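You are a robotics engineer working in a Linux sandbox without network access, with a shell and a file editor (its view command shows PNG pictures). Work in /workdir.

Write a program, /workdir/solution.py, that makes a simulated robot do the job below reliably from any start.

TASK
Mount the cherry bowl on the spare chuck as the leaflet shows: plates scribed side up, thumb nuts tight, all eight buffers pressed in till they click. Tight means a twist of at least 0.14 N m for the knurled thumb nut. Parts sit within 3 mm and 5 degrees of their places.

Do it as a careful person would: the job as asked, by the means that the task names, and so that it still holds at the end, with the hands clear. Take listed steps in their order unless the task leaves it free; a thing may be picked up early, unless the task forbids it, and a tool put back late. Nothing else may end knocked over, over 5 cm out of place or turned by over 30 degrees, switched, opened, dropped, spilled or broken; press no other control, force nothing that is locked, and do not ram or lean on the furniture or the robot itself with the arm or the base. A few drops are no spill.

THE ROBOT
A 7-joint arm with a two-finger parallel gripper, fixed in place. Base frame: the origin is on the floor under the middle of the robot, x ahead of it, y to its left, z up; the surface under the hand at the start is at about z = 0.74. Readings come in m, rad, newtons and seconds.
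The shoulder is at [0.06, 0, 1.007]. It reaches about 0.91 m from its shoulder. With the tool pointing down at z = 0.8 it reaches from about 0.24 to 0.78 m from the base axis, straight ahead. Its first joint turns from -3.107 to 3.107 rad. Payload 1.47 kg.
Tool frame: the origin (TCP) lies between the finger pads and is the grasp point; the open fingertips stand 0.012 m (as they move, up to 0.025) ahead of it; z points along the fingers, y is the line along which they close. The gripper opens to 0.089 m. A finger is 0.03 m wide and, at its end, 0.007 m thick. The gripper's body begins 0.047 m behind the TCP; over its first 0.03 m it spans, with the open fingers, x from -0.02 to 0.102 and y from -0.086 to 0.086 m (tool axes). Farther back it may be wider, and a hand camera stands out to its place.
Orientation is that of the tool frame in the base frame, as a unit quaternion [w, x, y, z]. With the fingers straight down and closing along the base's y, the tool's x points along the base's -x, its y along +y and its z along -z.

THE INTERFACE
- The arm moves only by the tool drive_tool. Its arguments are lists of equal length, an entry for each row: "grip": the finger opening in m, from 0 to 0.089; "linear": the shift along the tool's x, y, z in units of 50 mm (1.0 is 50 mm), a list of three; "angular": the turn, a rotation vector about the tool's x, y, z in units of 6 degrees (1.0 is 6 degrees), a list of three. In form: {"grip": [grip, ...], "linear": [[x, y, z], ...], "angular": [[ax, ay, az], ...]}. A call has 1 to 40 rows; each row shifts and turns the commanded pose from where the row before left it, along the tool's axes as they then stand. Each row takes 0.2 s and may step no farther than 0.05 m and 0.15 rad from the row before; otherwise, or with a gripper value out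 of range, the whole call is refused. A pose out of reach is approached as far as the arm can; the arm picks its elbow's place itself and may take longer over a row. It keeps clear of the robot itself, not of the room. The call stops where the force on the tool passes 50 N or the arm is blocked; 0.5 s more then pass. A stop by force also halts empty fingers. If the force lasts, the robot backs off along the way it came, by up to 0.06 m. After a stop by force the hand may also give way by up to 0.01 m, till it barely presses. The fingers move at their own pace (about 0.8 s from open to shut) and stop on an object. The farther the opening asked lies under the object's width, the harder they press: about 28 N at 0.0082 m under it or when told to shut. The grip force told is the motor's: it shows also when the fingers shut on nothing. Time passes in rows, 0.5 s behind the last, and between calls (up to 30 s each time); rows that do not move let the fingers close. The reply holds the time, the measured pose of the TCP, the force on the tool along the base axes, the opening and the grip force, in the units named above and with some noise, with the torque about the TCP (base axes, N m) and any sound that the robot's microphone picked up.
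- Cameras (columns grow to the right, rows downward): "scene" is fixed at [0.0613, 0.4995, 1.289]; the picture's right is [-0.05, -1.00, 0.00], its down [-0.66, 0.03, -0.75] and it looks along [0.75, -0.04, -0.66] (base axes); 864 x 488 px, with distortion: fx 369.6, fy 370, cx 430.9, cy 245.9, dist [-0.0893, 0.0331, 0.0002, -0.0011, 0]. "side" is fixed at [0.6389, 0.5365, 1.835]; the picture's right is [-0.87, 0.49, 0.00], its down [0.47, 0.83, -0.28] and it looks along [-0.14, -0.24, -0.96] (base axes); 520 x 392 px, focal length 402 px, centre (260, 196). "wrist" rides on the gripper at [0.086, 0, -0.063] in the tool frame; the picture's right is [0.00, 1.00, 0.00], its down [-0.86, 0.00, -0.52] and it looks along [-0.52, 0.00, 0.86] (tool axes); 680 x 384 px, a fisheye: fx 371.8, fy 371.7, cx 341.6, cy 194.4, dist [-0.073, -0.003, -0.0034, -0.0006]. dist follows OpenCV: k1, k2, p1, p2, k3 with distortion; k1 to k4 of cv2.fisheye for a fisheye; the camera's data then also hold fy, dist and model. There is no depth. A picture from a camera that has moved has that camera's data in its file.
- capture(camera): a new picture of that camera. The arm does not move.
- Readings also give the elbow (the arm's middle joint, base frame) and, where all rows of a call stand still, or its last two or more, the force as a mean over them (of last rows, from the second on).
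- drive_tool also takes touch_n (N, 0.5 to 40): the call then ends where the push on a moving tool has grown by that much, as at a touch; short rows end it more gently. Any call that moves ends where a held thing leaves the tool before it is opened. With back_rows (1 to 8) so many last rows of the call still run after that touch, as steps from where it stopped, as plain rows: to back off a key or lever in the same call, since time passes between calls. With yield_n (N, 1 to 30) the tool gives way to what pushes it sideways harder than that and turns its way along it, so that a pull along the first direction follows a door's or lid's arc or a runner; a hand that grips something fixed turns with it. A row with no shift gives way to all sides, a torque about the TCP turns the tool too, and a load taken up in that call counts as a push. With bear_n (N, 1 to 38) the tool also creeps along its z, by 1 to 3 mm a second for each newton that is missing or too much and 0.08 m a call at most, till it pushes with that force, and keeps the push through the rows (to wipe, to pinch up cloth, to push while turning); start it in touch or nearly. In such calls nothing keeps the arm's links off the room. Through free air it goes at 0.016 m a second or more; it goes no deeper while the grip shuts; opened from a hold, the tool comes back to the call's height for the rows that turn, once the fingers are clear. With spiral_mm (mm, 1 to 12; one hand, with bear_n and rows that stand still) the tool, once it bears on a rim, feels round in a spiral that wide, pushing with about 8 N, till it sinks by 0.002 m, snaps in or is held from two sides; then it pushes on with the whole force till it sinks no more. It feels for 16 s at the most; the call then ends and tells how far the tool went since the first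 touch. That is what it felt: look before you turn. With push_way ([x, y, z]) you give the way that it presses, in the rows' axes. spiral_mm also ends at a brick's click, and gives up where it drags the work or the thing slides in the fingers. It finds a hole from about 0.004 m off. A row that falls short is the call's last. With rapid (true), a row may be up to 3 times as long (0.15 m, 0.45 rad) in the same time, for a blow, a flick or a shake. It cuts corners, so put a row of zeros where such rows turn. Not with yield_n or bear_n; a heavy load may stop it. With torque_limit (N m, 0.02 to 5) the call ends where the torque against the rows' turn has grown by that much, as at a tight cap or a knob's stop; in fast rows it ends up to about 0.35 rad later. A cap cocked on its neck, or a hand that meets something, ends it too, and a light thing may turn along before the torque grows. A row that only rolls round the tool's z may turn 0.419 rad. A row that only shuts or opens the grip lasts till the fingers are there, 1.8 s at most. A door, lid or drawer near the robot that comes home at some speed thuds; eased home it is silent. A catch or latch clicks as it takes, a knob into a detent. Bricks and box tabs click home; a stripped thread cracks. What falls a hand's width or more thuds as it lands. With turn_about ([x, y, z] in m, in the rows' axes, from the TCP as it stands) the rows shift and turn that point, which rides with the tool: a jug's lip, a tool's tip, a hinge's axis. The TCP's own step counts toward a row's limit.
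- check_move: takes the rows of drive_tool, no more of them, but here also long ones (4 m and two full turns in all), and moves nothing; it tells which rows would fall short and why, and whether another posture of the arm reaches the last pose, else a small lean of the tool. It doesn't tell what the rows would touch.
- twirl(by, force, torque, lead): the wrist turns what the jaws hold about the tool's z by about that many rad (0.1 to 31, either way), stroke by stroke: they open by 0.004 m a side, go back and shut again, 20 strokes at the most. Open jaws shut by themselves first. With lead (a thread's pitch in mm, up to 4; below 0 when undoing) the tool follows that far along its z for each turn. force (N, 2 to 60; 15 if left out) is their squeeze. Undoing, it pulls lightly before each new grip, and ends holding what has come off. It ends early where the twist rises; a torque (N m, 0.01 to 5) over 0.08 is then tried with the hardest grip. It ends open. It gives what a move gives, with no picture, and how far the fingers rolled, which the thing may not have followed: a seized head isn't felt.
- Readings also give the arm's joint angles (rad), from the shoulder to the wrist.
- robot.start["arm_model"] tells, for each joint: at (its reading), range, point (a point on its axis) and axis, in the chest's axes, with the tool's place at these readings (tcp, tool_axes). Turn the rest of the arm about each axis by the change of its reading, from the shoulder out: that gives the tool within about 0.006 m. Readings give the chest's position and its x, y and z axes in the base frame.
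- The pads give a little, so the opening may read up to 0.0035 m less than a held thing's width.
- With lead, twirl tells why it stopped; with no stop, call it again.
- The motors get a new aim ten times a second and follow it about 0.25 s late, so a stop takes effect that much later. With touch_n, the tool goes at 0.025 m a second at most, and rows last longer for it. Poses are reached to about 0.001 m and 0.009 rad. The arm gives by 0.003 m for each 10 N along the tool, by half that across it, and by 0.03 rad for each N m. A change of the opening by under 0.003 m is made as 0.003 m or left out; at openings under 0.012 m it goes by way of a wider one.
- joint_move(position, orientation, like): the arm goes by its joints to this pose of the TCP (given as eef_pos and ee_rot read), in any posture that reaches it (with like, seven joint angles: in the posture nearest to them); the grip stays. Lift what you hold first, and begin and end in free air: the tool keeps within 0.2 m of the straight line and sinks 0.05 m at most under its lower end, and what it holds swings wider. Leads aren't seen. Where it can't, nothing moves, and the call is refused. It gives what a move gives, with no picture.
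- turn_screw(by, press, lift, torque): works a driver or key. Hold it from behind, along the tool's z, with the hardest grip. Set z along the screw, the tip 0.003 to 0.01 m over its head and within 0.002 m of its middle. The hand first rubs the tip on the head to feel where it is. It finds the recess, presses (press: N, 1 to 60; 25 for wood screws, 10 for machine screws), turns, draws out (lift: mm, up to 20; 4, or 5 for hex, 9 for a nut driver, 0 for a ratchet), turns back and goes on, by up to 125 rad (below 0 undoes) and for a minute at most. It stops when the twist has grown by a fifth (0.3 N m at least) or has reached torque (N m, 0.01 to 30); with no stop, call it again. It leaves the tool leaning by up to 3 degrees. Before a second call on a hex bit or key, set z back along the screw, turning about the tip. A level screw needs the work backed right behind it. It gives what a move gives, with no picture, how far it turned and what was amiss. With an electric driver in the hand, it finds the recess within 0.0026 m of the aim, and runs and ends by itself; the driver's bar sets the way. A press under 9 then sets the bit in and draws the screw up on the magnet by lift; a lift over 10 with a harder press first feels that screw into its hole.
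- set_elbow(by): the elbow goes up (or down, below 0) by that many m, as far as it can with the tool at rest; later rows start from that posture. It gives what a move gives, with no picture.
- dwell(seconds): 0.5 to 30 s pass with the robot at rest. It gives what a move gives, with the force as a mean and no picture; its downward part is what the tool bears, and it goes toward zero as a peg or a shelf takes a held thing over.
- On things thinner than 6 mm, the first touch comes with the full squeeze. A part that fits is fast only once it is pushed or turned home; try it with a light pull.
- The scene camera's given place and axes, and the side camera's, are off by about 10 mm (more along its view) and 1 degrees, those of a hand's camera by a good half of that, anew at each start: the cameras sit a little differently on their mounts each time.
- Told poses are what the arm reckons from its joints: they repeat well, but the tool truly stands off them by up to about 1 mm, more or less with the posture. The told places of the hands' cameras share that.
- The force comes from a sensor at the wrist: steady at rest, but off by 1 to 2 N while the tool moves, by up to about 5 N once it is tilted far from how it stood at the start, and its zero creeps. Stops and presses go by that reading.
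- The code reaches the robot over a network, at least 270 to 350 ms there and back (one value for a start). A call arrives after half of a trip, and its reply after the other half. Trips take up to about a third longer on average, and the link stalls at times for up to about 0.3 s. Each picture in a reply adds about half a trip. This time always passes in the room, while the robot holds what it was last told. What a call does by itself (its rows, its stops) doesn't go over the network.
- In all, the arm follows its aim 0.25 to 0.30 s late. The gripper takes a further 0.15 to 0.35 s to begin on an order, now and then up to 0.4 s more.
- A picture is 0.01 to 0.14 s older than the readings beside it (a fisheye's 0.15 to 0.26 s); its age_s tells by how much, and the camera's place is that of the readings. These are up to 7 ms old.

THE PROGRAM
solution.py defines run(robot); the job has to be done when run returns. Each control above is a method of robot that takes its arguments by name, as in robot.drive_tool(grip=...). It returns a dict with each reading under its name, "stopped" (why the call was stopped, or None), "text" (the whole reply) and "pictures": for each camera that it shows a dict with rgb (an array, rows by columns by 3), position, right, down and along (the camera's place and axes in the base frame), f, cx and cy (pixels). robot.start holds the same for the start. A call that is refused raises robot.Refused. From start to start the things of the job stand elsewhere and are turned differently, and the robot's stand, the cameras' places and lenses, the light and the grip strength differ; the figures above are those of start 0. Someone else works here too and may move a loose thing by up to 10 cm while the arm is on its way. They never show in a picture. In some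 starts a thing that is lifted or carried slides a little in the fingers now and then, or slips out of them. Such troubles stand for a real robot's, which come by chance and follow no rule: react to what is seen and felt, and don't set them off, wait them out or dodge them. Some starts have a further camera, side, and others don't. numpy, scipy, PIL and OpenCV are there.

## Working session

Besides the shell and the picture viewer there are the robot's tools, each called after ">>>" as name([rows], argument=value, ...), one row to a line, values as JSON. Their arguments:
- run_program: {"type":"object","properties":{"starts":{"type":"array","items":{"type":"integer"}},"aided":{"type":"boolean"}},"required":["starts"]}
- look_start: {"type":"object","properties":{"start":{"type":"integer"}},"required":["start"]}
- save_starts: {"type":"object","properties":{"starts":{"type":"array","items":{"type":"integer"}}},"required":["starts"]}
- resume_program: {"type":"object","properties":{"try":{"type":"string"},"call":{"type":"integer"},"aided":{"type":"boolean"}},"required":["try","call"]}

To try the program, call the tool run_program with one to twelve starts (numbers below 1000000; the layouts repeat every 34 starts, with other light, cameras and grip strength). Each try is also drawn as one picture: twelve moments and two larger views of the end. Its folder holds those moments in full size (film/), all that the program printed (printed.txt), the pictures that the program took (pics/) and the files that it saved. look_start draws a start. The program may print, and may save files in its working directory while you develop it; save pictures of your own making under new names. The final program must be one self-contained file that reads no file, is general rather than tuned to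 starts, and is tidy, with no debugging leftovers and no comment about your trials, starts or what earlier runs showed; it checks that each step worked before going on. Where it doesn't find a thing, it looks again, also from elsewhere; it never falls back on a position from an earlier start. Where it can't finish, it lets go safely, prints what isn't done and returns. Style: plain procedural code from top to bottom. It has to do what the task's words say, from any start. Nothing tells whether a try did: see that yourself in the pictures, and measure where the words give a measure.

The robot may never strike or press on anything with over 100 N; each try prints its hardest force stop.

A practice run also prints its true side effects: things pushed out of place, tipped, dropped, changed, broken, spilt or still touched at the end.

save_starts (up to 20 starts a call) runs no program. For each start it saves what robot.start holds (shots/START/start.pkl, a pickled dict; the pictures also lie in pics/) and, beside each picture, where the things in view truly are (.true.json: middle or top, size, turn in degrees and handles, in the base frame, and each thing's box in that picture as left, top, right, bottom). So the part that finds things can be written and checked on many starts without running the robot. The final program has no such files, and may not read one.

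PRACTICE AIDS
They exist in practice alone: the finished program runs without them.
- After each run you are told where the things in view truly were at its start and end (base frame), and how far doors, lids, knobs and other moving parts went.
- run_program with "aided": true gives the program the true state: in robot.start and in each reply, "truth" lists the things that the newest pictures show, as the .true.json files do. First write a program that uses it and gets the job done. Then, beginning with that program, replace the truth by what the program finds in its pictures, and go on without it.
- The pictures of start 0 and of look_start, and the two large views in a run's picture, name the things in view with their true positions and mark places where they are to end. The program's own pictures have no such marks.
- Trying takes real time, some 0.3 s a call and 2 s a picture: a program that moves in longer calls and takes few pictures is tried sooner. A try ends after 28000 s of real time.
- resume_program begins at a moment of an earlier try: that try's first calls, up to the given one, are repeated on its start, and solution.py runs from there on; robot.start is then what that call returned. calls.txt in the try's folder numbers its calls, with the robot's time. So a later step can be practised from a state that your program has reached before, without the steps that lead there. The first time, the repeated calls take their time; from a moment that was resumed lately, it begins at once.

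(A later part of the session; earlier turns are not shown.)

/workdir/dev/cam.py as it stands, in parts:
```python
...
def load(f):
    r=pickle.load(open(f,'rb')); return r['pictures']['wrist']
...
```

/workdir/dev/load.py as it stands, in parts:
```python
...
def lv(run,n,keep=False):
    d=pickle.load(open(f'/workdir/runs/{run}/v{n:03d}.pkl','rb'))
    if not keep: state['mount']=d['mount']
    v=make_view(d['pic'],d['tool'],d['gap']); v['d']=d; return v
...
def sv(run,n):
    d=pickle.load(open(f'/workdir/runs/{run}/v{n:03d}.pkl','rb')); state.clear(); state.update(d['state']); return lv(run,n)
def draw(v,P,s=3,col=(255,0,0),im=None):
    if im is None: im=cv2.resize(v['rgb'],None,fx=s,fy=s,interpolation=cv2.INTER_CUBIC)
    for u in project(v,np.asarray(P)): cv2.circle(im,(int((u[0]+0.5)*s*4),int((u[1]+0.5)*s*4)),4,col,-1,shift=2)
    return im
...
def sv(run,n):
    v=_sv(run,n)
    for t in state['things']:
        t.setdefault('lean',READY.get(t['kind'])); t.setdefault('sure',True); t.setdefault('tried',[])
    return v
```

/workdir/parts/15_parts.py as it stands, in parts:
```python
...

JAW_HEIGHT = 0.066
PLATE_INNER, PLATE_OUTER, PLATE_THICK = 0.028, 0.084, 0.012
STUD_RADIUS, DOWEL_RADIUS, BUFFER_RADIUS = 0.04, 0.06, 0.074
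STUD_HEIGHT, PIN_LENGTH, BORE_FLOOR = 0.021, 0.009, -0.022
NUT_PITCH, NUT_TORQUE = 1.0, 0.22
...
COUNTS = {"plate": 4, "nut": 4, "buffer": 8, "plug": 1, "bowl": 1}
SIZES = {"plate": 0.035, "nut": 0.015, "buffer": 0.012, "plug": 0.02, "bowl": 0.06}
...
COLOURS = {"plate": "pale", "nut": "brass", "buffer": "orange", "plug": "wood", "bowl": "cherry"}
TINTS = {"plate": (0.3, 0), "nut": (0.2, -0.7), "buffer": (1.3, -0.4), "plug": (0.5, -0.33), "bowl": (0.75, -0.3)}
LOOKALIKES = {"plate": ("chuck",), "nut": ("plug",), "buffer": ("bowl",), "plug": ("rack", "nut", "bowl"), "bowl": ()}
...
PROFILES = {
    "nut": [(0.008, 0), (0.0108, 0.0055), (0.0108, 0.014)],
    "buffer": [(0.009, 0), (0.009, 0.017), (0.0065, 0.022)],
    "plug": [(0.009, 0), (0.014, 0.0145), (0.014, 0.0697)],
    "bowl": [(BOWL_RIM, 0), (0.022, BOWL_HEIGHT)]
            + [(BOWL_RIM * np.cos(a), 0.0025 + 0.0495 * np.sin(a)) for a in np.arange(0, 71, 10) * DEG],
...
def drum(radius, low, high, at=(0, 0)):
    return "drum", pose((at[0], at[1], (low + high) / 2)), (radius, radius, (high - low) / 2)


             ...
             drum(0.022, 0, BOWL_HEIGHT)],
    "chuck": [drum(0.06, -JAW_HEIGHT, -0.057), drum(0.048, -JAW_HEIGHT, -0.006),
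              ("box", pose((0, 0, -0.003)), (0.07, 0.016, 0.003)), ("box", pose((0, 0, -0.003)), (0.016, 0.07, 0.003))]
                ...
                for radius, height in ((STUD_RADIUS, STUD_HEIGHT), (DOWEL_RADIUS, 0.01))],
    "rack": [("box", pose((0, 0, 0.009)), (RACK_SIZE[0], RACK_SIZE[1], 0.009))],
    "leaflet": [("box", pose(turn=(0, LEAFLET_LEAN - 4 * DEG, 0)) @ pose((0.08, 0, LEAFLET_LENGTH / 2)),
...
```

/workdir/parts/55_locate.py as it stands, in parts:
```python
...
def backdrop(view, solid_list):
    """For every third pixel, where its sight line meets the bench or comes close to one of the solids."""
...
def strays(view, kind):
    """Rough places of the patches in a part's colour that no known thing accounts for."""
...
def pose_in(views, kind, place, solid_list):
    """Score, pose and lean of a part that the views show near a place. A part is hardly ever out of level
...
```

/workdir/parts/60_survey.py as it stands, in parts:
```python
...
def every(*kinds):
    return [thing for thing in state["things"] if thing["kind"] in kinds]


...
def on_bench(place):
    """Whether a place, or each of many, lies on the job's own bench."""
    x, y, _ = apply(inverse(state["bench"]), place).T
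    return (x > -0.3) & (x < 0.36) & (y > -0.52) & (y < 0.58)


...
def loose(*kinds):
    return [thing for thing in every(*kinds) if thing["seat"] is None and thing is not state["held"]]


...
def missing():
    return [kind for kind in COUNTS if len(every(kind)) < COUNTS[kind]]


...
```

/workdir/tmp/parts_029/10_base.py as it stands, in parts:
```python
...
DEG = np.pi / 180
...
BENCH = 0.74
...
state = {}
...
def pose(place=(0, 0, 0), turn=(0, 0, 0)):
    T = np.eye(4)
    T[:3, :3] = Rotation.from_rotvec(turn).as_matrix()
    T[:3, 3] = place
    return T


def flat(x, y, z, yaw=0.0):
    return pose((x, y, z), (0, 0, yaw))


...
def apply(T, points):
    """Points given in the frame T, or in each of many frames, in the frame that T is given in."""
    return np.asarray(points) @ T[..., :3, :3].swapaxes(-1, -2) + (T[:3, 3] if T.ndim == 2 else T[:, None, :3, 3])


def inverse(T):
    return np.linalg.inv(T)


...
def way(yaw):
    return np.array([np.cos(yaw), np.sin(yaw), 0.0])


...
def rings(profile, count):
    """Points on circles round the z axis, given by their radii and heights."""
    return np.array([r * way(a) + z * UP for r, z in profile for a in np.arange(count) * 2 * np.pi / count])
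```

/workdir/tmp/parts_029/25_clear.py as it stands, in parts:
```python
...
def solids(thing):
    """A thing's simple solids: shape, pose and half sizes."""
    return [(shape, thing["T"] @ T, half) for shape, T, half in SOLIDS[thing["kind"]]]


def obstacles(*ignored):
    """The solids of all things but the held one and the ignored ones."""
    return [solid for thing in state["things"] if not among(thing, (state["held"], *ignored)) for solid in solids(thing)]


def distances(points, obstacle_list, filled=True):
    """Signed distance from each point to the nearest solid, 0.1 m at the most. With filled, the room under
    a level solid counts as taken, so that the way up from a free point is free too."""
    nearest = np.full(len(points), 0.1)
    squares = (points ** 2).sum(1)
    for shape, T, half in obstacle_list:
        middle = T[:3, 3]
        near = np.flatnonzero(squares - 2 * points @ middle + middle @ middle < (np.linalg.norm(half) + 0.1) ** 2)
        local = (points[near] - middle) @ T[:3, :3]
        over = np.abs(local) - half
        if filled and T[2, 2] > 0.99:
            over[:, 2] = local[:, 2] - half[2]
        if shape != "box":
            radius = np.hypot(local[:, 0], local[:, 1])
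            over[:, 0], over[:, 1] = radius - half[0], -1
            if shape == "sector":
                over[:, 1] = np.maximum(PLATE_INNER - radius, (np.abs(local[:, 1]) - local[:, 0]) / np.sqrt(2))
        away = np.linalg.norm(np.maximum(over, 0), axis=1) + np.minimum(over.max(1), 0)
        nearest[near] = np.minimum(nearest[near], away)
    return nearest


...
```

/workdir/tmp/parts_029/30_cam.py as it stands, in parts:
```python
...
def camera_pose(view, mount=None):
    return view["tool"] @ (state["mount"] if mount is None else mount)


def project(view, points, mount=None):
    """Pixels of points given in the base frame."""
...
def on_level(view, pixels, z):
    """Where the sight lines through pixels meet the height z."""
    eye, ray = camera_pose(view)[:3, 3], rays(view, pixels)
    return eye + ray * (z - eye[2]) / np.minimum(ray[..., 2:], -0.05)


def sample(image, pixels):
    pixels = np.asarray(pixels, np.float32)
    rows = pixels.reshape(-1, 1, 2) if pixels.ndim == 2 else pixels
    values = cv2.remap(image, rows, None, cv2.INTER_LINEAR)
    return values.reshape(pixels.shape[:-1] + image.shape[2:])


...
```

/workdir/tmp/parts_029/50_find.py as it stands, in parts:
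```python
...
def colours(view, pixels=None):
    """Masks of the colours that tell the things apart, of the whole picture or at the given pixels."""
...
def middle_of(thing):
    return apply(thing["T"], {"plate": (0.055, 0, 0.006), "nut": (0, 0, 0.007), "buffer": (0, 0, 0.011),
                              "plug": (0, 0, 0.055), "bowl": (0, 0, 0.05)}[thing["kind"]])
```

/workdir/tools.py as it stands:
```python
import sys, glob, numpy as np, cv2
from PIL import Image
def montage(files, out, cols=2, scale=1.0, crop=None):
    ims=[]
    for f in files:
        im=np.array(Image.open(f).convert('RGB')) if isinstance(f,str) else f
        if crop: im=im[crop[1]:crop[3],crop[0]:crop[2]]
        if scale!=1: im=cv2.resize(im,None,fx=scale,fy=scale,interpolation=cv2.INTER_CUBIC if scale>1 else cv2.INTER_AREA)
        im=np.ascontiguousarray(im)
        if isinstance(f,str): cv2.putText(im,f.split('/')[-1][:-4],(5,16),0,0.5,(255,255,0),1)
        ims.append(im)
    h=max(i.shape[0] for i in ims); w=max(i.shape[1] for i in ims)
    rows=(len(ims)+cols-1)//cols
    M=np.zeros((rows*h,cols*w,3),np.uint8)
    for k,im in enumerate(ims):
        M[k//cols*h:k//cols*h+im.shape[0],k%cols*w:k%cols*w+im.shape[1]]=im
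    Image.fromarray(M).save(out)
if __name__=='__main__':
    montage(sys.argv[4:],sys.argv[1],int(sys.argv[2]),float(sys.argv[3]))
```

View /workdir/tmp/m.png

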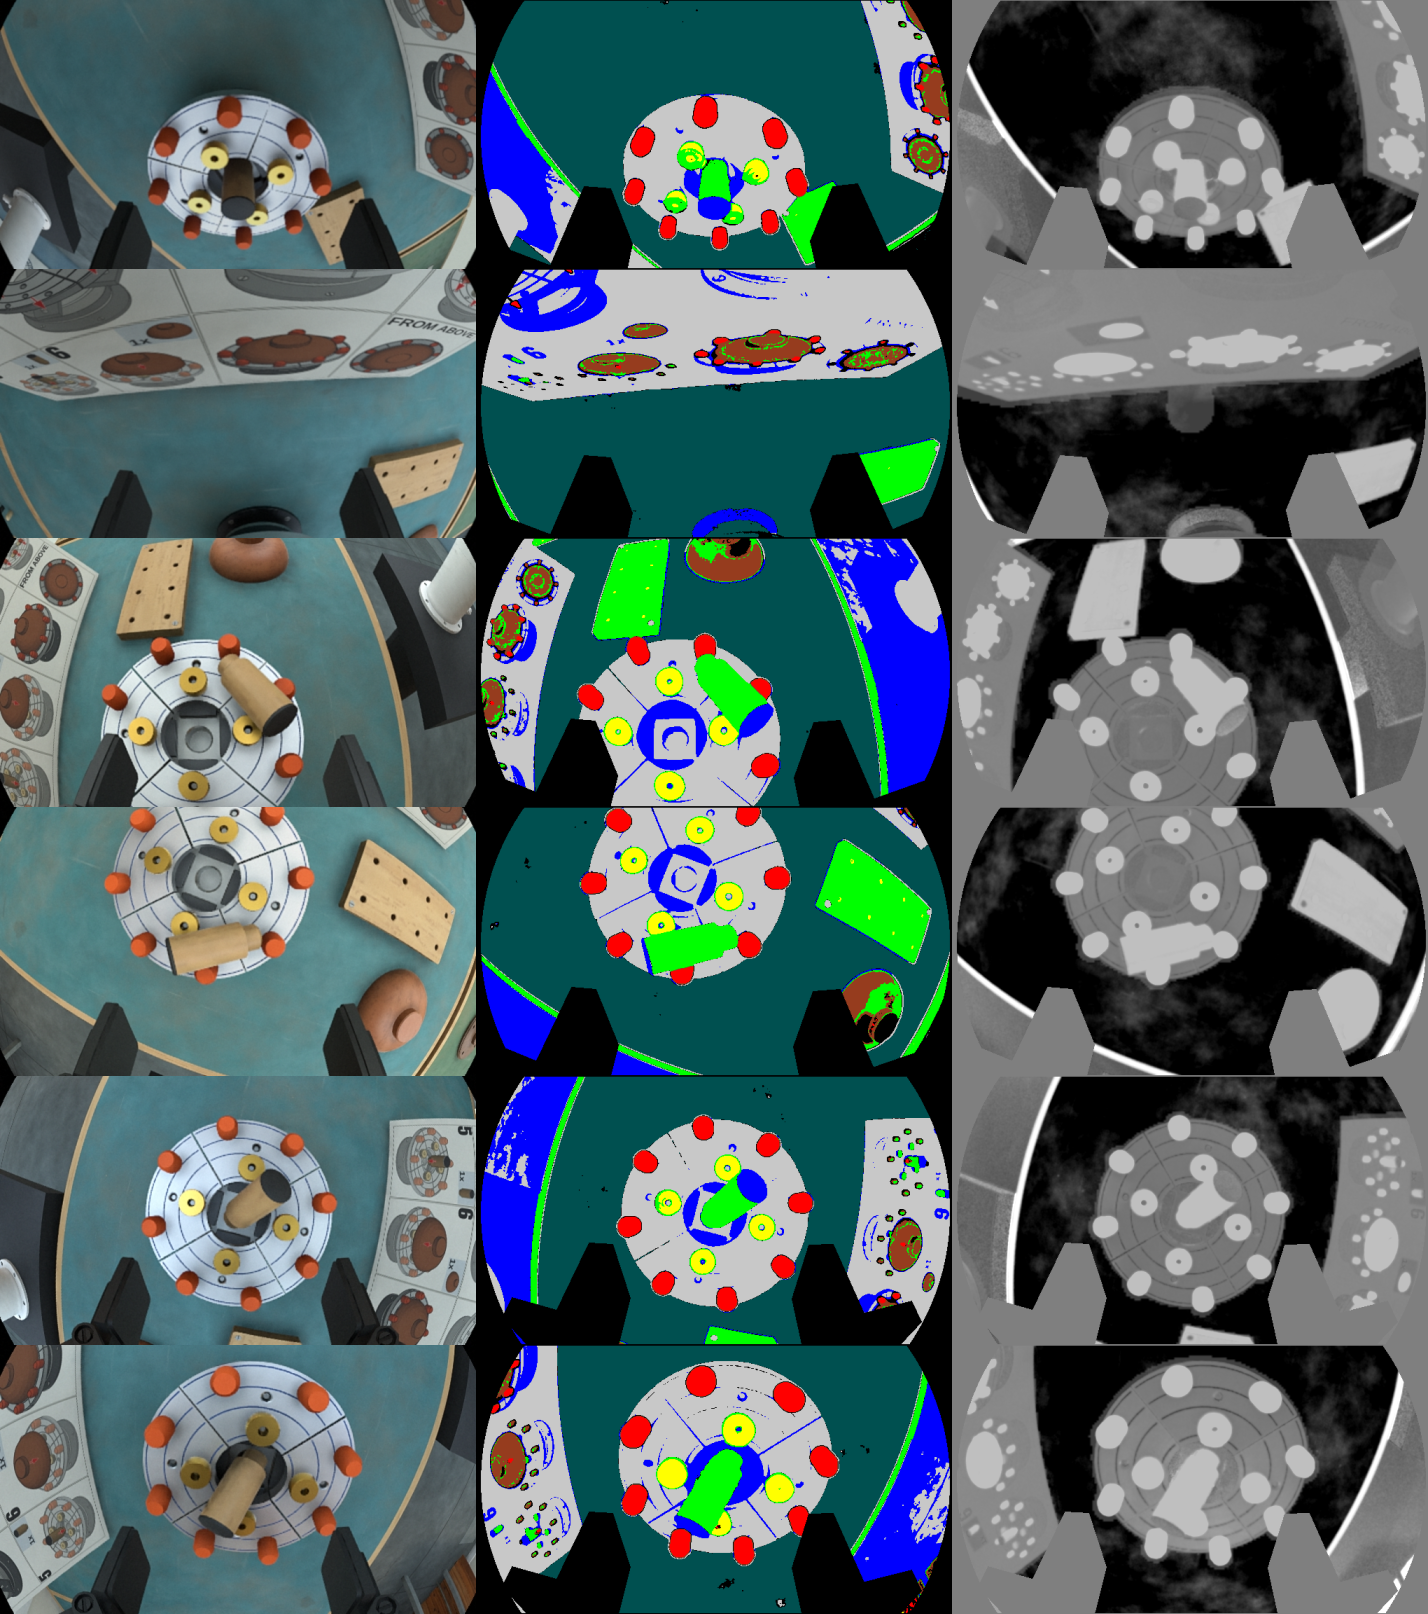

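```bash
cd /workdir; cat dev/t12.py; echo ------; cat dev/t13.py; nproc; for k in plate nut buffer plug bowl; do echo $k $(grep -c "LOCATE $k" runs/02[0-9]*/log.txt runs/03*/log.txt | awk -F: '{s+=$2} END{print s}'); done; du -sh runs; df -h /workdir | tail -1
```

```text
exec(open('/workdir/dev/load.py').read())
import re,os
def job(run):
    out=[]; sn=0
    for l in open(f'/workdir/runs/{run}/log.txt'):
        w=l.split()
        if len(w)<4: continue
        if w[2]=='snap': sn=int(w[3])
        if w[2]=='hover':
            v=sv(run,sn); th=min(loose(w[3]),key=lambda t:np.linalg.norm(middle_of(t)-tool()[:3,3]-(0.04*tool()[:3,2])))
            h=hidden(v,middle_of(th)+rings([(SIZES[w[3]]/2,0)],6),obstacles(th))
            if h or float(w[5])<0.45: out.append('%s v%d hover %s %s %s hidden=%s'%(run,sn,w[3],w[4],w[5],h))
        if w[2]=='seated' and w[3]=='buffer':
            d=pickle.load(open(f'/workdir/runs/{run}/v{sn:03d}.pkl','rb'))
            if d['gap']<0.01: continue
            v=sv(run,sn); th=min([t for t in every('buffer') if t['seat'] is not None],key=lambda t:apart(middle_of(t),apply(tool(),(0,0,0.015))))
            r=[]
            for s in (0.1,0.02):
                f,sc=fit_part(v,'buffer',th['T'],(0.001,0.001,0.004,s,s,0),(9,5,3,2))
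                r+=[sc,apart(f[:3,3],th['T'][:3,3])*1000,np.linalg.norm(turn_of(inverse(th['T'])@f))/DEG]
            if min(r[0],r[3])<0.55 or max(r[1],r[4])>2.5 or r[2]>8: out.append('%s v%d seated %s'%(run,sn,np.round(r,2)))
    return out
from multiprocessing import Pool
for r in Pool(2).imap(job,[os.path.basename(d) for d in sorted(glob.glob('/workdir/runs/02[47]*')) if os.path.exists(d+'/v020.pkl')]):
    for l in r: print(l,flush=True)
------
exec(open('/workdir/dev/load.py').read())
import re,os
def edge(views,T):
    top = T if T[2, 2] > 0 else T @ FLIP
    x, s = fit(views, lambda x, _: (placed(top @ pose(x[:3], x[3:]), plate_outline()), None), np.zeros(6),(0.003, 0.003, 0.003, 0.05, 0.05, 0.05), "r", (8, 5, 3, 2))
    return s, top@pose(x[:3],x[3:])
def job(run):
    out=[]; sn=[]; last=None
    for l in open(f'/workdir/runs/{run}/log.txt'):
        w=l.split()
        if len(w)<4: continue
        if w[2]=='snap': sn.append(int(w[3]))
        if w[2]=='LOCATE' and w[3]=='plate' and '[' in l:
            p=np.array(eval(l[l.index('['):l.index(']')+1])); 
            sv(run,sn[-1]); views=[lv(run,n) for n in sn[-4:]]
            th=min(loose('plate'),key=lambda t:np.linalg.norm(middle_of(t)-p)); sl=obstacles(th); place=middle_of(th)
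            maps=[evidence(v,'plate',sl) for v in views]; near=[s for s in sl if distances(place[None],[s],False)[0]<0.1]
            fs,F=likeliest(views,maps,'plate',place,None,near)
            r='%s v%d %s contrast %.2f edge %.2f'%(run,sn[-1],p,fs,edge(views,F)[0])
            for k in free_seats('plate'):
                S=seat_pose('plate',k)
                if apart(apply(S,(0.055,0,0)),place)<0.07:
                    s,T=edge(views,S); r+=' | seat %d %.2f %s %s'%(k,s,np.round((T-S)[:3,3]*1000,1),np.round(turn_of(inverse(S)@T)/DEG,1))
            out.append(r)
        if w[2] in('hover','PART') and w[3]=='plug':
            v=sv(run,sn[-1]); th=loose('plug')[0]
            if not ready(th): continue
            T,s=fit_resting(v,'plug',th['T'],(4,2.5,2))
            o=circle(0,0,0.07,0.014,True,count=32)
            x,s2=fit([v],lambda x,_:(placed(th['T']@pose((x[0],x[1],0)),o),None),np.zeros(2),(0.004,0.004),'g',(4,2.5,2))
            out.append('P %s %s %.2f %.2f %s'%(run,w[2],s,s2,np.round((apply(th['T'],(x[0],x[1],0))-T[:3,3])[:2]*1000,1)))
    return out
from multiprocessing import Pool
R=sum(Pool(2).map(job,[os.path.basename(d) for d in sorted(glob.glob('/workdir/runs/02[479]*')) if os.path.exists(d+'/v020.pkl')]),[])
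for l in R:
    if l[0]!='P': print(l)
P=np.array([[float(x) for x in l.replace('[',' ').replace(']',' ').split()[3:]] for l in R if l[0]=='P']); print(len(P),P.min(0),np.percentile(P,10,0),np.median(P,0),P.max(0))
for n in (101,103,104,105):
    v=sv('029_start59',n); T0=flat(0.7266,0.2495,BENCH); o=circle(0,0,0.07,0.014,True,count=32)
    print(fit([v],lambda x,_:(placed(T0@pose((x[0],x[1],0)),o),None),np.zeros(2),(0.004,0.004),'g',(4,2.5,2)),fit_resting(v,'plug',T0,(4,2.5,2))[1],[g[:2,3] for g in guesses(v,'plug')])
2
plate 141
nut 77
buffer 81
plug 90
bowl 33
9.2G	runs
/dev/vda        252G   11G   71G  14% /
```

```bash
cd /workdir; cat > dev/t14.py <<'E'
exec(open('/workdir/dev/load.py').read())
import re,os
def events(kinds,pats=('02[4-9]','03')):
    ev=[]
    for d in sorted(sum([glob.glob(f'/workdir/runs/{p}*') for p in pats],[])):
        run=os.path.basename(d)
        if not os.path.exists(d+'/log.txt'): continue
        L=[l.split() for l in open(d+'/log.txt') if len(l.split())>3]; sn=[]
        for i,w in enumerate(L):
            if w[2]=='snap': sn.append(int(w[3]))
            if w[2]=='LOCATE' and w[3] in kinds and '[' in ' '.join(w):
                l=' '.join(w); p=np.array(eval(l[l.index('['):l.index(']')+1]))
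                nxt=[x for x in L[i+1:i+40] if x[2] in('PART','SETBACK','LOCATE')][:2]
                lab='?'
                if nxt and nxt[0][2]=='PART' and nxt[0][3]==w[3]:
                    lab='bad' if len(nxt)>1 and nxt[1][2]=='SETBACK' and ('shut' in nxt[1] or 'where' in nxt[1]) else 'ok'
                ev.append(dict(run=run,ns=sn[-4:],kind=w[3],score=float(w[4]),lean=w[5],p=p,tilt=float(w[-1]),lab=lab))
    return ev
def setup(e):
    v=sv(e['run'],e['ns'][-1]); c=np.array([v['cx'],v['cy']])
    th=min(loose(e['kind']),key=lambda t:np.linalg.norm(project(v,middle_of(t))-c)); place=middle_of(th)
    views=[lv(e['run'],n) for n in e['ns']]
    def off(v):
        C=camera_pose(v); return np.linalg.norm(np.cross(place-C[:3,3],C[:3,2]))
    return [v for v in views if off(v)<0.06],th,place
E
cat > tmp/a.py <<'E'
exec(open('/workdir/dev/t14.py').read())
import time
ev=events(('plug',))
print(len(ev))
for e in ev: print(e['run'],e['ns'][-1],e['score'],e['lean'],e['p'],round(e['tilt']),e['lab'])
t=time.time(); views,th,place=setup(ev[0]); print(pose_in(views,'plug',place,obstacles(th))[0],time.time()-t)
E
python3 tmp/a.py | awk '{printf "%s | ", $0; if (NR%2==0) print ""}' | sed -e 's/_start/_/g' -e 's/  */ /g'
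```

```text
87 | 027_43 24 0.3323 0 [0.4351 0.4995 0.795 ] 0 ok | 
029_59 105 0.2456 0 [0.7264 0.2494 0.795 ] 0 ? | 029_59 110 0.2459 0 [0.7266 0.2495 0.795 ] 0 ? | 
029_59 115 0.2451 0 [0.7264 0.2496 0.795 ] 0 ? | 029_59 120 0.2353 0 [0.7265 0.2494 0.795 ] 0 ? | 
029_59 125 0.2402 0 [0.7265 0.2494 0.795 ] 0 ? | 032_61 174 0.0119 0 [ 0.7274 -0.0634 0.795 ] 0 ok | 
033_37 22 0.1033 90 [ 0.642 -0.2112 0.754 ] 90 ? | 033_37 26 0.1545 90 [0.2087 0.2996 0.754 ] 90 ? | 
033_37 193 0.0297 90 [0.5102 0.2221 0.754 ] 90 ? | 033_37 197 0.0447 90 [ 0.2285 -0.0155 0.754 ] 90 ? | 
033_37 201 0.4543 0 [ 0.6951 -0.0913 0.795 ] 0 ok | 033_37 208 0.0414 90 [0.4463 0.3375 0.754 ] 90 ? | 
033_37 214 0.2 90 [0.2085 0.2037 0.754 ] 90 bad | 033_37 218 0.1153 90 [0.2022 0.2569 0.754 ] 90 ? | 
033_37 224 0.0498 90 [0.4516 0.3364 0.754 ] 90 ? | 033_37 231 0.1158 90 [0.2088 0.4858 0.754 ] 90 ? | 
033_37 238 0.0936 90 [ 0.3359 -0.2121 0.754 ] 90 ? | 033_37 246 0.3677 90 [0.6496 0.7332 0.754 ] 90 ? | 
033_37 249 0.3955 90 [0.7115 0.7313 0.754 ] 90 ok | 033_37 254 0.0458 90 [0.4441 0.1976 0.754 ] 90 ? | 
033_37 259 0.1082 90 [ 0.5323 -0.2132 0.754 ] 90 ? | 033_37 264 0.0897 180 [0.563 0.1109 0.7547] 180 ? | 
033_37 269 0.0414 90 [0.3882 0.2109 0.754 ] 90 ? | 033_37 277 0.1247 90 [0.2075 0.518 0.754 ] 90 ? | 
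033_37 282 0.1722 90 [0.2302 0.7357 0.754 ] 90 ? | 033_37 286 0.2334 90 [0.2305 0.7375 0.754 ] 90 bad | 
033_37 290 0.2347 90 [0.2887 0.7377 0.754 ] 90 bad | 033_37 294 0.2168 90 [0.2305 0.7338 0.754 ] 90 bad | 
033_37 298 0.2441 90 [0.2964 0.7376 0.754 ] 90 bad | 033_37 302 0.2184 90 [0.2323 0.7346 0.754 ] 90 bad | 
033_37 306 0.237 90 [0.2872 0.7376 0.754 ] 90 bad | 033_37 310 0.2318 90 [0.2307 0.7343 0.754 ] 90 bad | 
033_37 314 0.2335 90 [0.2862 0.7378 0.754 ] 90 bad | 033_37 318 0.2324 90 [0.2305 0.7338 0.754 ] 90 bad | 
033_37 322 0.2404 90 [0.2865 0.7372 0.754 ] 90 bad | 033_37 326 0.2053 90 [0.2308 0.7343 0.754 ] 90 bad | 
033_40 181 0.4003 0 [0.4688 0.1399 0.795 ] 0 ok | 033_68 155 0.1372 180 [0.6127 0.0611 0.7547] 180 ? | 
033_68 160 0.1214 None [0.4457 0.1805 0.83 ] 90 ? | 033_68 165 0.139 90 [ 0.7808 -0.2606 0.754 ] 90 ? | 
033_68 171 0.0837 180 [0.6132 0.0614 0.7547] 180 ? | 033_68 177 0.1135 None [0.4505 0.201 0.8452] 69 ? | 
033_68 183 0.1377 90 [0.2571 0.4863 0.754 ] 90 ? | 033_68 188 0.1329 90 [0.2535 0.1946 0.754 ] 90 ? | 
033_68 196 0.0846 180 [0.6131 0.0613 0.7547] 180 ? | 033_68 203 0.1116 None [0.4509 0.2006 0.8448] 69 ? | 
033_68 208 0.0835 180 [0.6135 0.061 0.7547] 180 ? | 033_77 24 0.5748 90 [0.24 0.3534 0.754 ] 90 ? | 
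033_77 180 0.0136 90 [0.5651 0.4695 0.754 ] 90 ? | 033_77 184 0.5784 90 [0.2399 0.3535 0.754 ] 90 ok | 
033_77 188 0.57 90 [0.2811 0.4207 0.754 ] 90 ok | 033_77 192 0.4404 0 [0.2767 0.4533 0.795 ] 0 ok | 
033_77 199 0.3245 90 [0.2493 0.8643 0.754 ] 90 ? | 033_77 203 0.3033 90 [0.2829 0.8979 0.754 ] 90 ok | 
033_77 206 0.2992 90 [0.3259 0.9404 0.754 ] 90 ok | 033_77 211 0.4728 90 [0.3479 0.5134 0.754 ] 90 ? | 
033_77 215 0.5014 90 [0.348 0.5138 0.754 ] 90 ok | 033_77 219 0.5532 90 [0.2715 0.4802 0.754 ] 90 ok | 
033_77 223 0.4469 0 [0.2767 0.4521 0.795 ] 0 ok | 033_88 22 0.0423 180 [0.3048 0.4987 0.7547] 180 ? | 
033_88 27 0.0399 0 [0.296 0.4646 0.795 ] 0 ? | 033_88 177 0.0093 90 [0.4233 0.5041 0.754 ] 90 ok | 
033_88 184 0.4104 0 [0.3665 0.2696 0.795 ] 0 ok | 033_93 154 0.0067 180 [0.5629 0.4877 0.7547] 180 ok | 
033_93 162 0.0084 180 [0.5362 0.5176 0.7547] 180 ? | 033_93 168 0.045 90 [0.3476 0.3605 0.754 ] 90 ? | 
033_93 173 0.0079 90 [0.6507 0.3954 0.754 ] 90 ? | 033_93 178 0.0957 None [0.3894 0.3515 0.8271] 40 ? | 
033_93 184 0.1381 90 [ 0.6639 -0.1308 0.754 ] 90 ? | 033_93 189 0.0094 180 [0.5419 0.5186 0.7547] 180 ? | 
033_93 194 0.1479 90 [0.1954 0.2359 0.754 ] 90 ? | 033_93 199 0.2169 90 [0.0342 0.5814 0.754 ] 90 ? | 
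033_93 203 0.2404 90 [0.015 0.5638 0.754 ] 90 bad | 033_93 207 0.2254 90 [0.0106 0.5591 0.754 ] 90 bad | 
033_93 211 0.2403 90 [-0.0078 0.5408 0.754 ] 90 bad | 033_93 215 0.2343 90 [-0.0345 0.514 0.754 ] 90 bad | 
033_93 219 0.2287 90 [-0.0399 0.5085 0.754 ] 90 bad | 033_93 223 0.2292 90 [-0.0401 0.508 0.754 ] 90 bad | 
033_93 227 0.2217 90 [-0.0401 0.5081 0.754 ] 90 bad | 033_93 231 0.229 90 [-0.0404 0.5076 0.754 ] 90 bad | 
033_93 235 0.2318 90 [-0.0404 0.5077 0.754 ] 90 bad | 033_93 239 0.2266 90 [-0.0402 0.5079 0.754 ] 90 bad | 
033_93 243 0.2287 90 [-0.0404 0.5074 0.754 ] 90 bad | 033_93 247 0.2086 90 [-0.0402 0.5082 0.754 ] 90 bad | 
033_93 251 0.2258 90 [-0.0404 0.5078 0.754 ] 90 bad | 033_93 255 0.2178 90 [-0.0402 0.5078 0.754 ] 90 bad | 
0.3323323583507274 4.65401029586792 | 
```

```bash
cd /workdir; cp -r parts tmp/parts_033; python3 - <<'E'
import re
p='parts/15_parts.py'; s=open(p).read()
old=s[s.index('    "chuck": [drum(0.06'):s.index('    "rack": [("box"')]
new='''    "chuck": [drum(0.06, -JAW_HEIGHT, -0.057), drum(0.048, -JAW_HEIGHT, BORE_FLOOR),
              ("tube", *drum(0.048, -JAW_HEIGHT, -0.006)[1:])]
             + [("box", flat(0, 0, 0, yaw) @ pose((0.044, 0, -0.003)), (0.026, 0.016, 0.003)) for yaw in JAWS]
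             + [drum(0.003, 0, height, radius * way(yaw)) for yaw in JAWS
                for radius, height in ((STUD_RADIUS, STUD_HEIGHT), (DOWEL_RADIUS, 0.01))],
'''
s=s.replace(old,new)
s=s.replace('JAW_HEIGHT = 0.066\n','JAWS, JAW_HEIGHT = np.arange(4) * np.pi / 2, 0.066\n')
s=s.replace('STUD_HEIGHT, PIN_LENGTH, BORE_FLOOR = 0.021, 0.009, -0.022','STUD_HEIGHT, PIN_LENGTH, BORE_RADIUS, BORE_FLOOR = 0.021, 0.009, 0.012, -0.022')
open(p,'w').write(s)
p='parts/25_clear.py'; s=open(p).read()
s=s.replace('''over[:, 0], over[:, 1] = radius - half[0], -1
''','''over[:, 0], over[:, 1] = radius - half[0], BORE_RADIUS - radius if shape == "tube" else -1
''')
open(p,'w').write(s)
E
cat > tmp/a.py <<'E'
exec(open('/workdir/dev/t14.py').read())
def evidence(view, kind, solid_list):
    masks = colours(view)
    trust = np.where(backdrop(view, solid_list)[..., 2] < BENCH + 0.001, 1, 0.5).astype(np.float32)
    red, blue = TINTS[kind]
    tint = np.clip((red * view["red"] + blue * view["blue"]) / (red ** 2 + blue ** 2), 0, 1)
    if kind == "plate":
        tint *= masks["pale"]
    if kind == "plug":
        tint = np.maximum(masks["wood"], masks["dark"] / 2)
    return (tint - 0.5) * masks["seen"] * cv2.resize(trust, tint.shape[::-1])
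def job(e):
    views,th,place=setup(e); k=e['kind']
    if not views: return 'noviews'
    s,T,lean=pose_in(views,k,place,obstacles(th))
    shell=rings(PROFILES[k],16); P=np.vstack([shell.mean(0)+f*(shell-shell.mean(0)) for f in (0.8,0.5)])
    fills=[colours(v,project(v,apply(T,P)))[COLOURS[k]].mean() for v in views]
    f2=[(sample(evidence(v,k,obstacles(th)),project(v,apply(T,P)))>=0).mean() for v in views]
    return '%s %d old %.2f %s %s | %.2f %s %s %d° d%.0f fill %s %s'%(e['run'].replace('_start','_'),e['ns'][-1],e['score'],e['lean'],e['lab'],s,lean,middle_of({**th,'T':T}).round(3),np.arccos(np.clip(T[2,2],-1,1))/DEG,1000*np.linalg.norm(middle_of({**th,'T':T})-e['p']),(10*np.sort(fills)).round().astype(int),(10*np.sort(f2)).round().astype(int))
from multiprocessing import Pool
ev=events(('plug',)); ev=[e for i,e in enumerate(ev) if not(e['lab']=='bad' and i%4) and not (e['run']=='029_start59' and e['ns'][-1]>105)]
for r in Pool(2).imap(job,ev): print(r.replace('  ',' '),flush=True)
E
time python3 tmp/a.py
```

```text
027_43 24 old 0.33 0 ok | 0.46 0 [0.435 0.5  0.795] 0° d0 fill [1 8 8 8] [10 10 10 10]
029_59 105 old 0.25 0 ? | 0.32 0 [0.726 0.25 0.795] 0° d0 fill [1 5 8 8] [10 10 10 10]
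032_61 174 old 0.01 0 ok | 0.01 0 [ 0.657 -0.127 0.795] 0° d95 fill [0 0 0 1] [0 0 0 1]
033_37 22 old 0.10 90 ? | 0.12 90 [ 0.543 -0.213 0.754] 89° d99 fill [ 4 6 9 10] [ 9 10 10 10]
033_37 26 old 0.15 90 ? | 0.16 90 [0.209 0.301 0.754] 89° d1 fill [4 5 6 8] [ 8 8 9 10]
033_37 193 old 0.03 90 ? | 0.02 90 [0.579 0.121 0.754] 89° d122 fill [1 1 1 2] [1 1 1 2]
033_37 197 old 0.04 90 ? | 0.04 90 [ 0.222 -0.006 0.754] 89° d12 fill [1 1 2 2] [1 2 2 3]
033_37 201 old 0.45 0 ok | 0.54 0 [ 0.695 -0.091 0.795] 0° d0 fill [1 8 8 8] [10 10 10 10]
033_37 208 old 0.04 90 ? | 0.20 None [0.471 0.285 0.84 ] 40° d104 fill [ 4 8 9 10] [10 10 10 10]
033_37 218 old 0.12 90 ? | 0.14 90 [0.202 0.24 0.754] 89° d17 fill [2 2 5 6] [ 9 10 10 10]
033_37 224 old 0.05 90 ? | 0.21 None [0.47 0.285 0.84 ] 39° d102 fill [2 8 9 9] [10 10 10 10]
033_37 231 old 0.12 90 ? | 0.13 90 [0.207 0.524 0.754] 89° d38 fill [3 5 6 6] [ 6 9 10 10]
033_37 238 old 0.09 90 ? | 0.12 90 [ 0.331 -0.212 0.754] 89° d5 fill [5 7 9 9] [ 9 9 10 10]
033_37 246 old 0.37 90 ? | 0.35 90 [0.624 0.733 0.754] 89° d25 fill [ 9 10 10 10] [ 9 10 10 10]
033_37 249 old 0.40 90 ok | 0.35 90 [0.714 0.732 0.754] 89° d2 fill [10 10 10] [10 10 10]
033_37 254 old 0.05 90 ? | 0.21 None [0.47 0.285 0.84 ] 39° d125 fill [ 5 8 9 10] [10 10 10 10]
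033_37 259 old 0.11 90 ? | 0.15 90 [ 0.421 -0.215 0.754] 89° d111 fill [ 3 5 8 10] [10 10 10 10]
033_37 264 old 0.09 180 ? | 0.09 180 [0.562 0.11 0.755] 179° d1 fill [ 7 8 10 10] [ 7 8 10 10]
033_37 269 old 0.04 90 ? | 0.20 None [0.47 0.285 0.84 ] 40° d140 fill [ 4 8 9 10] [10 10 10 10]
033_37 277 old 0.12 90 ? | 0.15 90 [0.207 0.511 0.754] 89° d7 fill [2 4 5 7] [ 7 9 10 10]
033_37 282 old 0.17 90 ? | 0.17 90 [0.231 0.736 0.754] 89° d1 fill [ 6 8 10 10] [ 6 8 10 10]
033_37 294 old 0.22 90 bad | 0.24 90 [0.231 0.733 0.754] 89° d1 fill [ 9 10 10 10] [ 9 10 10 10]
033_37 310 old 0.23 90 bad | 0.24 90 [0.231 0.733 0.754] 89° d1 fill [ 9 10 10 10] [ 9 10 10 10]
033_37 326 old 0.21 90 bad | 0.21 90 [0.329 0.736 0.754] 89° d98 fill [ 9 10 10 10] [ 9 10 10 10]
033_40 181 old 0.40 0 ok | 0.52 0 [0.469 0.14 0.795] 0° d0 fill [1 8 8 8] [10 10 10 10]
033_68 155 old 0.14 180 ? | 0.14 180 [0.612 0.061 0.755] 179° d1 fill [ 5 10 10 10] [ 5 10 10 10]
033_68 160 old 0.12 None ? | 0.32 None [0.451 0.201 0.845] 69° d26 fill [ 9 9 10 10] [10 10 10 10]
033_68 165 old 0.14 90 ? | 0.17 90 [ 0.805 -0.261 0.754] 89° d24 fill [ 4 5 6 10] [10 10 10 10]
033_68 171 old 0.08 180 ? | 0.08 180 [0.613 0.061 0.755] 179° d1 fill [ 7 7 10 10] [ 7 7 10 10]
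033_68 177 old 0.11 None ? | 0.30 None [0.451 0.202 0.845] 70° d1 fill [ 9 10 10 10] [10 10 10 10]
033_68 183 old 0.14 90 ? | 0.15 90 [0.256 0.496 0.754] 89° d10 fill [4 5 5 7] [ 7 10 10 10]
033_68 188 old 0.13 90 ? | 0.15 90 [0.253 0.104 0.754] 89° d90 fill [1 4 5 6] [10 10 10 10]
033_68 196 old 0.08 180 ? | 0.09 180 [0.613 0.061 0.755] 179° d0 fill [ 6 8 10 10] [ 6 8 10 10]
033_68 203 old 0.11 None ? | 0.30 None [0.451 0.201 0.845] 70° d1 fill [ 9 10 10 10] [10 10 10 10]
033_68 208 old 0.08 180 ? | 0.08 180 [0.613 0.061 0.755] 180° d1 fill [ 7 7 10 10] [ 7 7 10 10]
033_77 24 old 0.57 90 ? | 0.66 90 [0.24 0.353 0.754] 89° d0 fill [10 10 10 10] [10 10 10 10]
033_77 180 old 0.01 90 ? | 0.01 90 [0.572 0.454 0.754] 89° d16 fill [0 0 0 0] [0 0 0 2]
033_77 184 old 0.58 90 ok | 0.66 90 [0.24 0.353 0.754] 89° d0 fill [10 10 10 10] [10 10 10 10]
033_77 188 old 0.57 90 ok | 0.62 90 [0.281 0.42 0.754] 89° d0 fill [ 9 10 10 10] [10 10 10 10]
033_77 192 old 0.44 0 ok | 0.52 0 [0.277 0.453 0.795] 0° d0 fill [1 8 8 8] [10 10 10 10]
033_77 199 old 0.32 90 ? | 0.29 90 [0.258 0.873 0.754] 89° d12 fill [ 8 10 10 10] [ 8 10 10 10]
033_77 203 old 0.30 90 ok | 0.28 90 [0.293 0.908 0.754] 89° d14 fill [ 9 10 10 10] [ 9 10 10 10]
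033_77 206 old 0.30 90 ok | 0.24 90 [0.324 0.936 0.754] 89° d4 fill [ 9 9 9 10] [ 9 9 9 10]
033_77 211 old 0.47 90 ? | 0.55 90 [0.348 0.514 0.754] 89° d1 fill [10 10 10 10] [10 10 10 10]
033_77 215 old 0.50 90 ok | 0.60 90 [0.348 0.514 0.754] 89° d1 fill [ 9 10 10 10] [10 10 10 10]
033_77 219 old 0.55 90 ok | 0.59 90 [0.271 0.481 0.754] 89° d1 fill [ 9 10 10 10] [10 10 10 10]
033_77 223 old 0.45 0 ok | 0.52 0 [0.276 0.452 0.795] 0° d0 fill [1 8 8 8] [10 10 10 10]
033_88 22 old 0.04 180 ? | 0.05 180 [0.328 0.506 0.755] 179° d24 fill [0 0 0 0] [0 0 0 0]
033_88 27 old 0.04 0 ? | 0.04 0 [0.344 0.446 0.795] 0° d52 fill [0 0 0 0] [6 6 8 8]
033_88 177 old 0.01 90 ok | 0.00 90 [0.438 0.502 0.754] 89° d15 fill [0 0 0 0] [0 0 0 0]
033_88 184 old 0.41 0 ok | 0.52 0 [0.366 0.27 0.795] 0° d0 fill [1 8 8 8] [10 10 10 10]
033_93 154 old 0.01 180 ok | 0.00 90 [0.556 0.446 0.754] 89° d43 fill [0 0 0 0] [0 0 0 0]
033_93 162 old 0.01 180 ? | 0.00 90 [0.576 0.45 0.754] 89° d79 fill [0 0 0 0] [0 0 0 0]
033_93 168 old 0.04 90 ? | 0.13 None [0.455 0.33 0.84 ] 0° d141 fill [1 7 7 8] [ 9 10 10 10]
033_93 173 old 0.01 90 ? | 0.00 90 [0.609 0.412 0.754] 89° d45 fill [0 0 0 0] [0 0 0 0]
033_93 178 old 0.10 None ? | 0.13 None [0.455 0.33 0.84 ] 2° d70 fill [1 7 8 8] [ 9 10 10 10]
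033_93 184 old 0.14 90 ? | 0.13 90 [ 0.64 -0.156 0.754] 89° d34 fill [5 6 8 9] [ 9 10 10 10]
033_93 189 old 0.01 180 ? | 0.01 90 [0.468 0.519 0.754] 89° d74 fill [0 0 0 0] [0 0 0 2]
033_93 194 old 0.15 90 ? | 0.17 90 [0.258 0.173 0.754] 89° d88 fill [1 4 4 6] [10 10 10 10]
033_93 199 old 0.22 90 ? | 0.22 90 [0.062 0.61 0.754] 89° d40 fill [ 6 10 10 10] [ 6 10 10 10]
033_93 215 old 0.23 90 bad | 0.24 90 [-0.035 0.515 0.754] 89° d1 fill [ 6 9 10 10] [ 6 9 10 10]
033_93 231 old 0.23 90 bad | 0.23 90 [-0.041 0.509 0.754] 89° d1 fill [ 7 9 10 10] [ 7 9 10 10]
033_93 247 old 0.21 90 bad | 0.21 90 [-0.04  0.509 0.754] 89° d1 fill [ 7 9 10 10] [ 7 10 10 10]
real	2m30.016s
user	4m56.101s
sys	0m0.468s
```

```bash
cd /workdir; cat > tmp/a.py <<'E'
exec(open('/workdir/dev/t14.py').read())
ims=[]
for r,n,p in (('033_start37',248,[0.714,0.732,0.754]),('033_start37',293,[0.231,0.733,0.754]),('033_start77',202,[0.293,0.908,0.754]),('033_start93',214,[-0.035,0.515,0.754]),('033_start68',154,[0.612,0.061,0.755]),('033_start37',25,[0.209,0.301,0.754])):
    v=sv(r,n); im=draw(v,[p],1); 
    b=state['bench']; P=np.vstack([np.linspace(a,c,60) for a,c in (((-0.3,-0.52,0),(-0.3,0.58,0)),((-0.3,0.58,0),(0.36,0.58,0)),((0.36,0.58,0),(0.36,-0.52,0)),((0.36,-0.52,0),(-0.3,-0.52,0)))])
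    im=draw(v,apply(b,P),1,(255,255,0),im); print(apply(inverse(b),p))
    cv2.putText(im,r[-2:]+' '+str(n),(5,20),0,0.6,(255,255,0),2); ims.append(im)
tools.montage(ims,'/workdir/tmp/m.png',3,0.9)
E
python3 tmp/a.py; W=170 ./LL 033_start77 760 860 | grep -E "NOTE|PART|LOCATE|SETB|NO WAY"
```

```text
[0.2573 0.4652 0.014 ]
[-0.2257  0.4662  0.014 ]
[0.2452 0.4622 0.014 ]
[-0.2127  0.4794  0.014 ]
[ 0.1096 -0.1575  0.015 ]
[-0.2477  0.0342  0.014 ]
2881 #769 LOCATE plug 0.57 90 [0.2811, 0.4207, 0.754] 90.0
2881 #769 PART plug [0.2811, 0.4207, 0.754] 90 direct
2940 #787 LOCATE plug 0.4404 0 [0.2767, 0.4533, 0.795] 0.0
2947 #789 PART plug [0.2771, 0.4526, 0.795] 0 direct
2968 #796 SETBACK the plug slipped out of the fingers
3004 #811 LOCATE plug 0.3245 90 [0.2493, 0.8643, 0.754] 90.0
3029 #821 LOCATE plug 0.3033 90 [0.2829, 0.8979, 0.754] 90.0
3029 #821 PART plug [0.2829, 0.8979, 0.754] 90 aside
3029 #821 NO WAY None
3052 #830 LOCATE plug 0.2992 90 [0.3259, 0.9404, 0.754] 90.0
3052 #830 PART plug [0.3259, 0.9404, 0.754] 90 aside
3052 #830 NO WAY None
3052 #830 LOCATE plug 0 None False False
3092 #842 LOCATE plug 0.4728 90 [0.3479, 0.5134, 0.754] 90.0
3126 #852 LOCATE plug 0.5014 90 [0.348, 0.5138, 0.754] 90.0
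3126 #852 PART plug [0.348, 0.5138, 0.754] 90 aside
```

View /workdir/tmp/m.png

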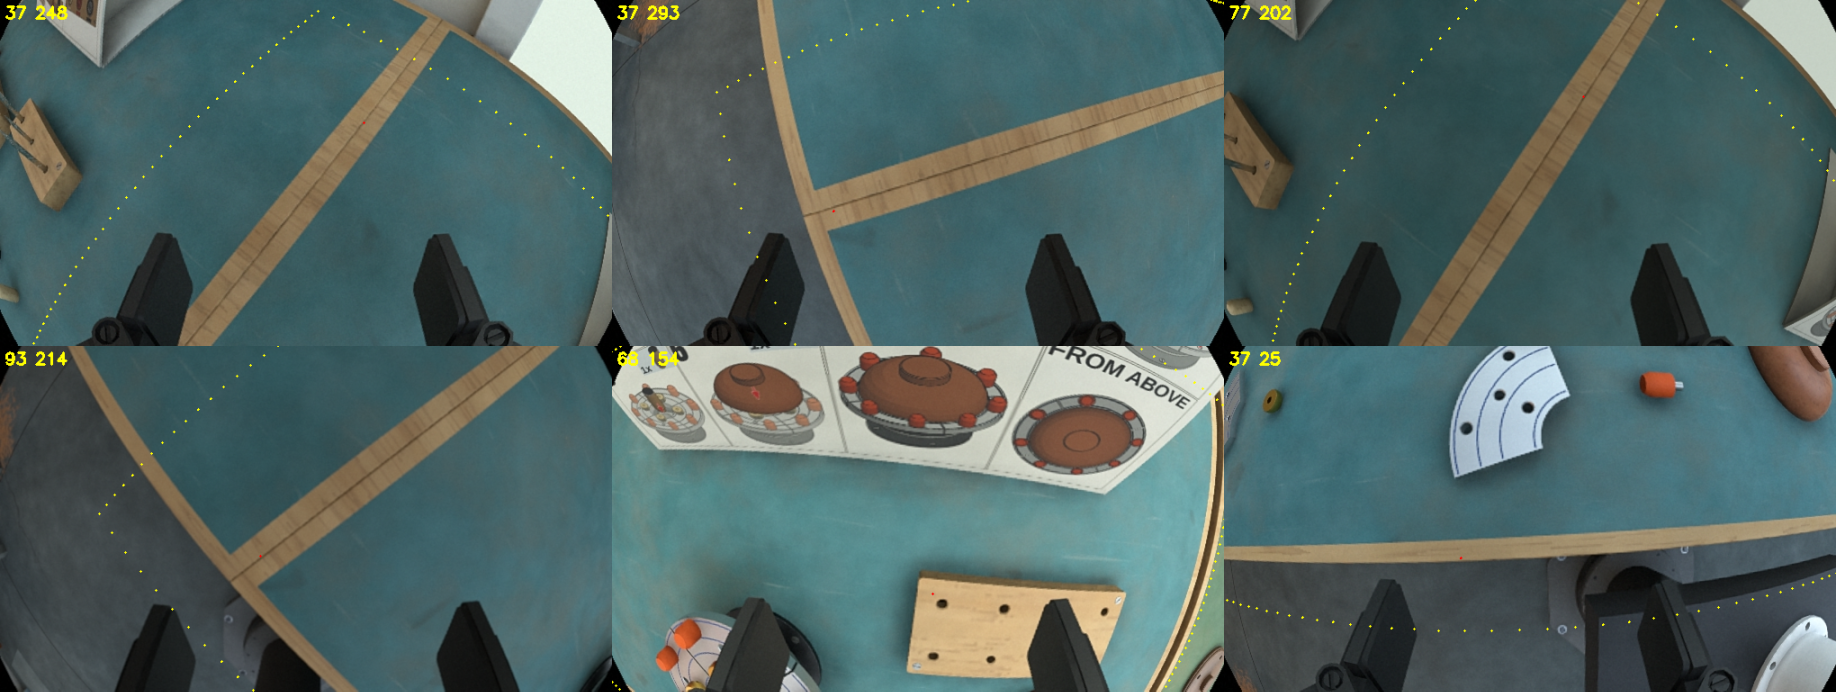

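```bash
cd /workdir; cat > tmp/a.py <<'E'
exec(open('/workdir/dev/t14.py').read())
def strays2(view, kind):
    hits = backdrop(view, obstacles())
    alike = [solid for thing in every(kind, "leaflet", "column", *LOOKALIKES[kind]) for solid in solids(thing)]
    odd = distances(hits.reshape(-1, 3), alike, False).reshape(hits.shape[:2]) > 0.005
    patches = (colours(view)[COLOURS[kind]][1::3, 1::3] > 0) & odd & (hits[..., 2] < BENCH + 0.13)
    count, labels, _, middles = cv2.connectedComponentsWithStats(np.uint8(patches))
    areas = (3 * np.linalg.norm(hits - camera_pose(view)[:3, 3], axis=2) / view["f"]) ** 2
    border = cv2.erode(view["free"], np.ones((9,9)))[1::3,1::3] < 1
    high = hits[..., 2] >= BENCH + 0.13
    places = []
    for label in range(1, count):
        own = labels == label
        place = on_level(view, 3 * middles[label] + 1, np.median(hits[own, 2]) + 0.01)
        if 0.6 < areas[own].sum() / SIZES[kind] ** 2 and np.ptp(hits[own], axis=0).max() < 7 * SIZES[kind] and on_bench(place):
            places.append((place,border[own].any(),areas[own].sum() / SIZES[kind] ** 2))
    return places
def job(e):
    # the search view that led to this locate
    views,th,place=setup(e); k=e['kind']
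    n0=e['ns'][-len(views)] if views else e['ns'][-1]+1
    for n in range(n0-1,max(n0-14,0),-1):
        v=sv(e['run'],n)
        if k not in missing(): continue
        for p,b,a in strays2(v,k):
            if np.linalg.norm(p-place)<0.002: return (k,e['run'].replace('_start','_'),n,round(e['score'],2),e['lab'],bool(b),round(a,1),apply(inverse(state['bench']),p).round(2).tolist())
from multiprocessing import Pool
R=[r for r in Pool(2).map(job,events(list(COUNTS))) if r]
pickle.dump(R,open('/workdir/tmp/strays.pkl','wb'))
for k in COUNTS:
    for b in (True,False):
        print(k,'border' if b else 'inner',' '.join('%s/%d:%.2f%s(%.1f)'%(r[1],r[2],r[3],'' if r[4]=='?' else r[4],r[6]) for r in R if r[0]==k and r[5]==b))
E
time python3 tmp/a.py
```

```text
multiprocessing.pool.RemoteTraceback: 
"""
Traceback (most recent call last):
  File "/workdir/tmp/a.py", line 23, in job
    v=sv(e['run'],n)
  File "<string>", line 53, in sv
  File "<string>", line 43, in sv
FileNotFoundError: [Errno 2] No such file or directory: '/workdir/runs/026_start64/v117.pkl'
"""

The above exception was the direct cause of the following exception:

Traceback (most recent call last):
  File "/workdir/tmp/a.py", line 28, in <module>
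    R=[r for r in Pool(2).map(job,events(list(COUNTS))) if r]
                  ~~~~~~~~~~~^^^^^^^^^^^^^^^^^^^^^^^^^^
FileNotFoundError: [Errno 2] No such file or directory: '/workdir/runs/026_start64/v117.pkl'

real	4m42.366s
user	9m11.191s
sys	0m5.868s
```

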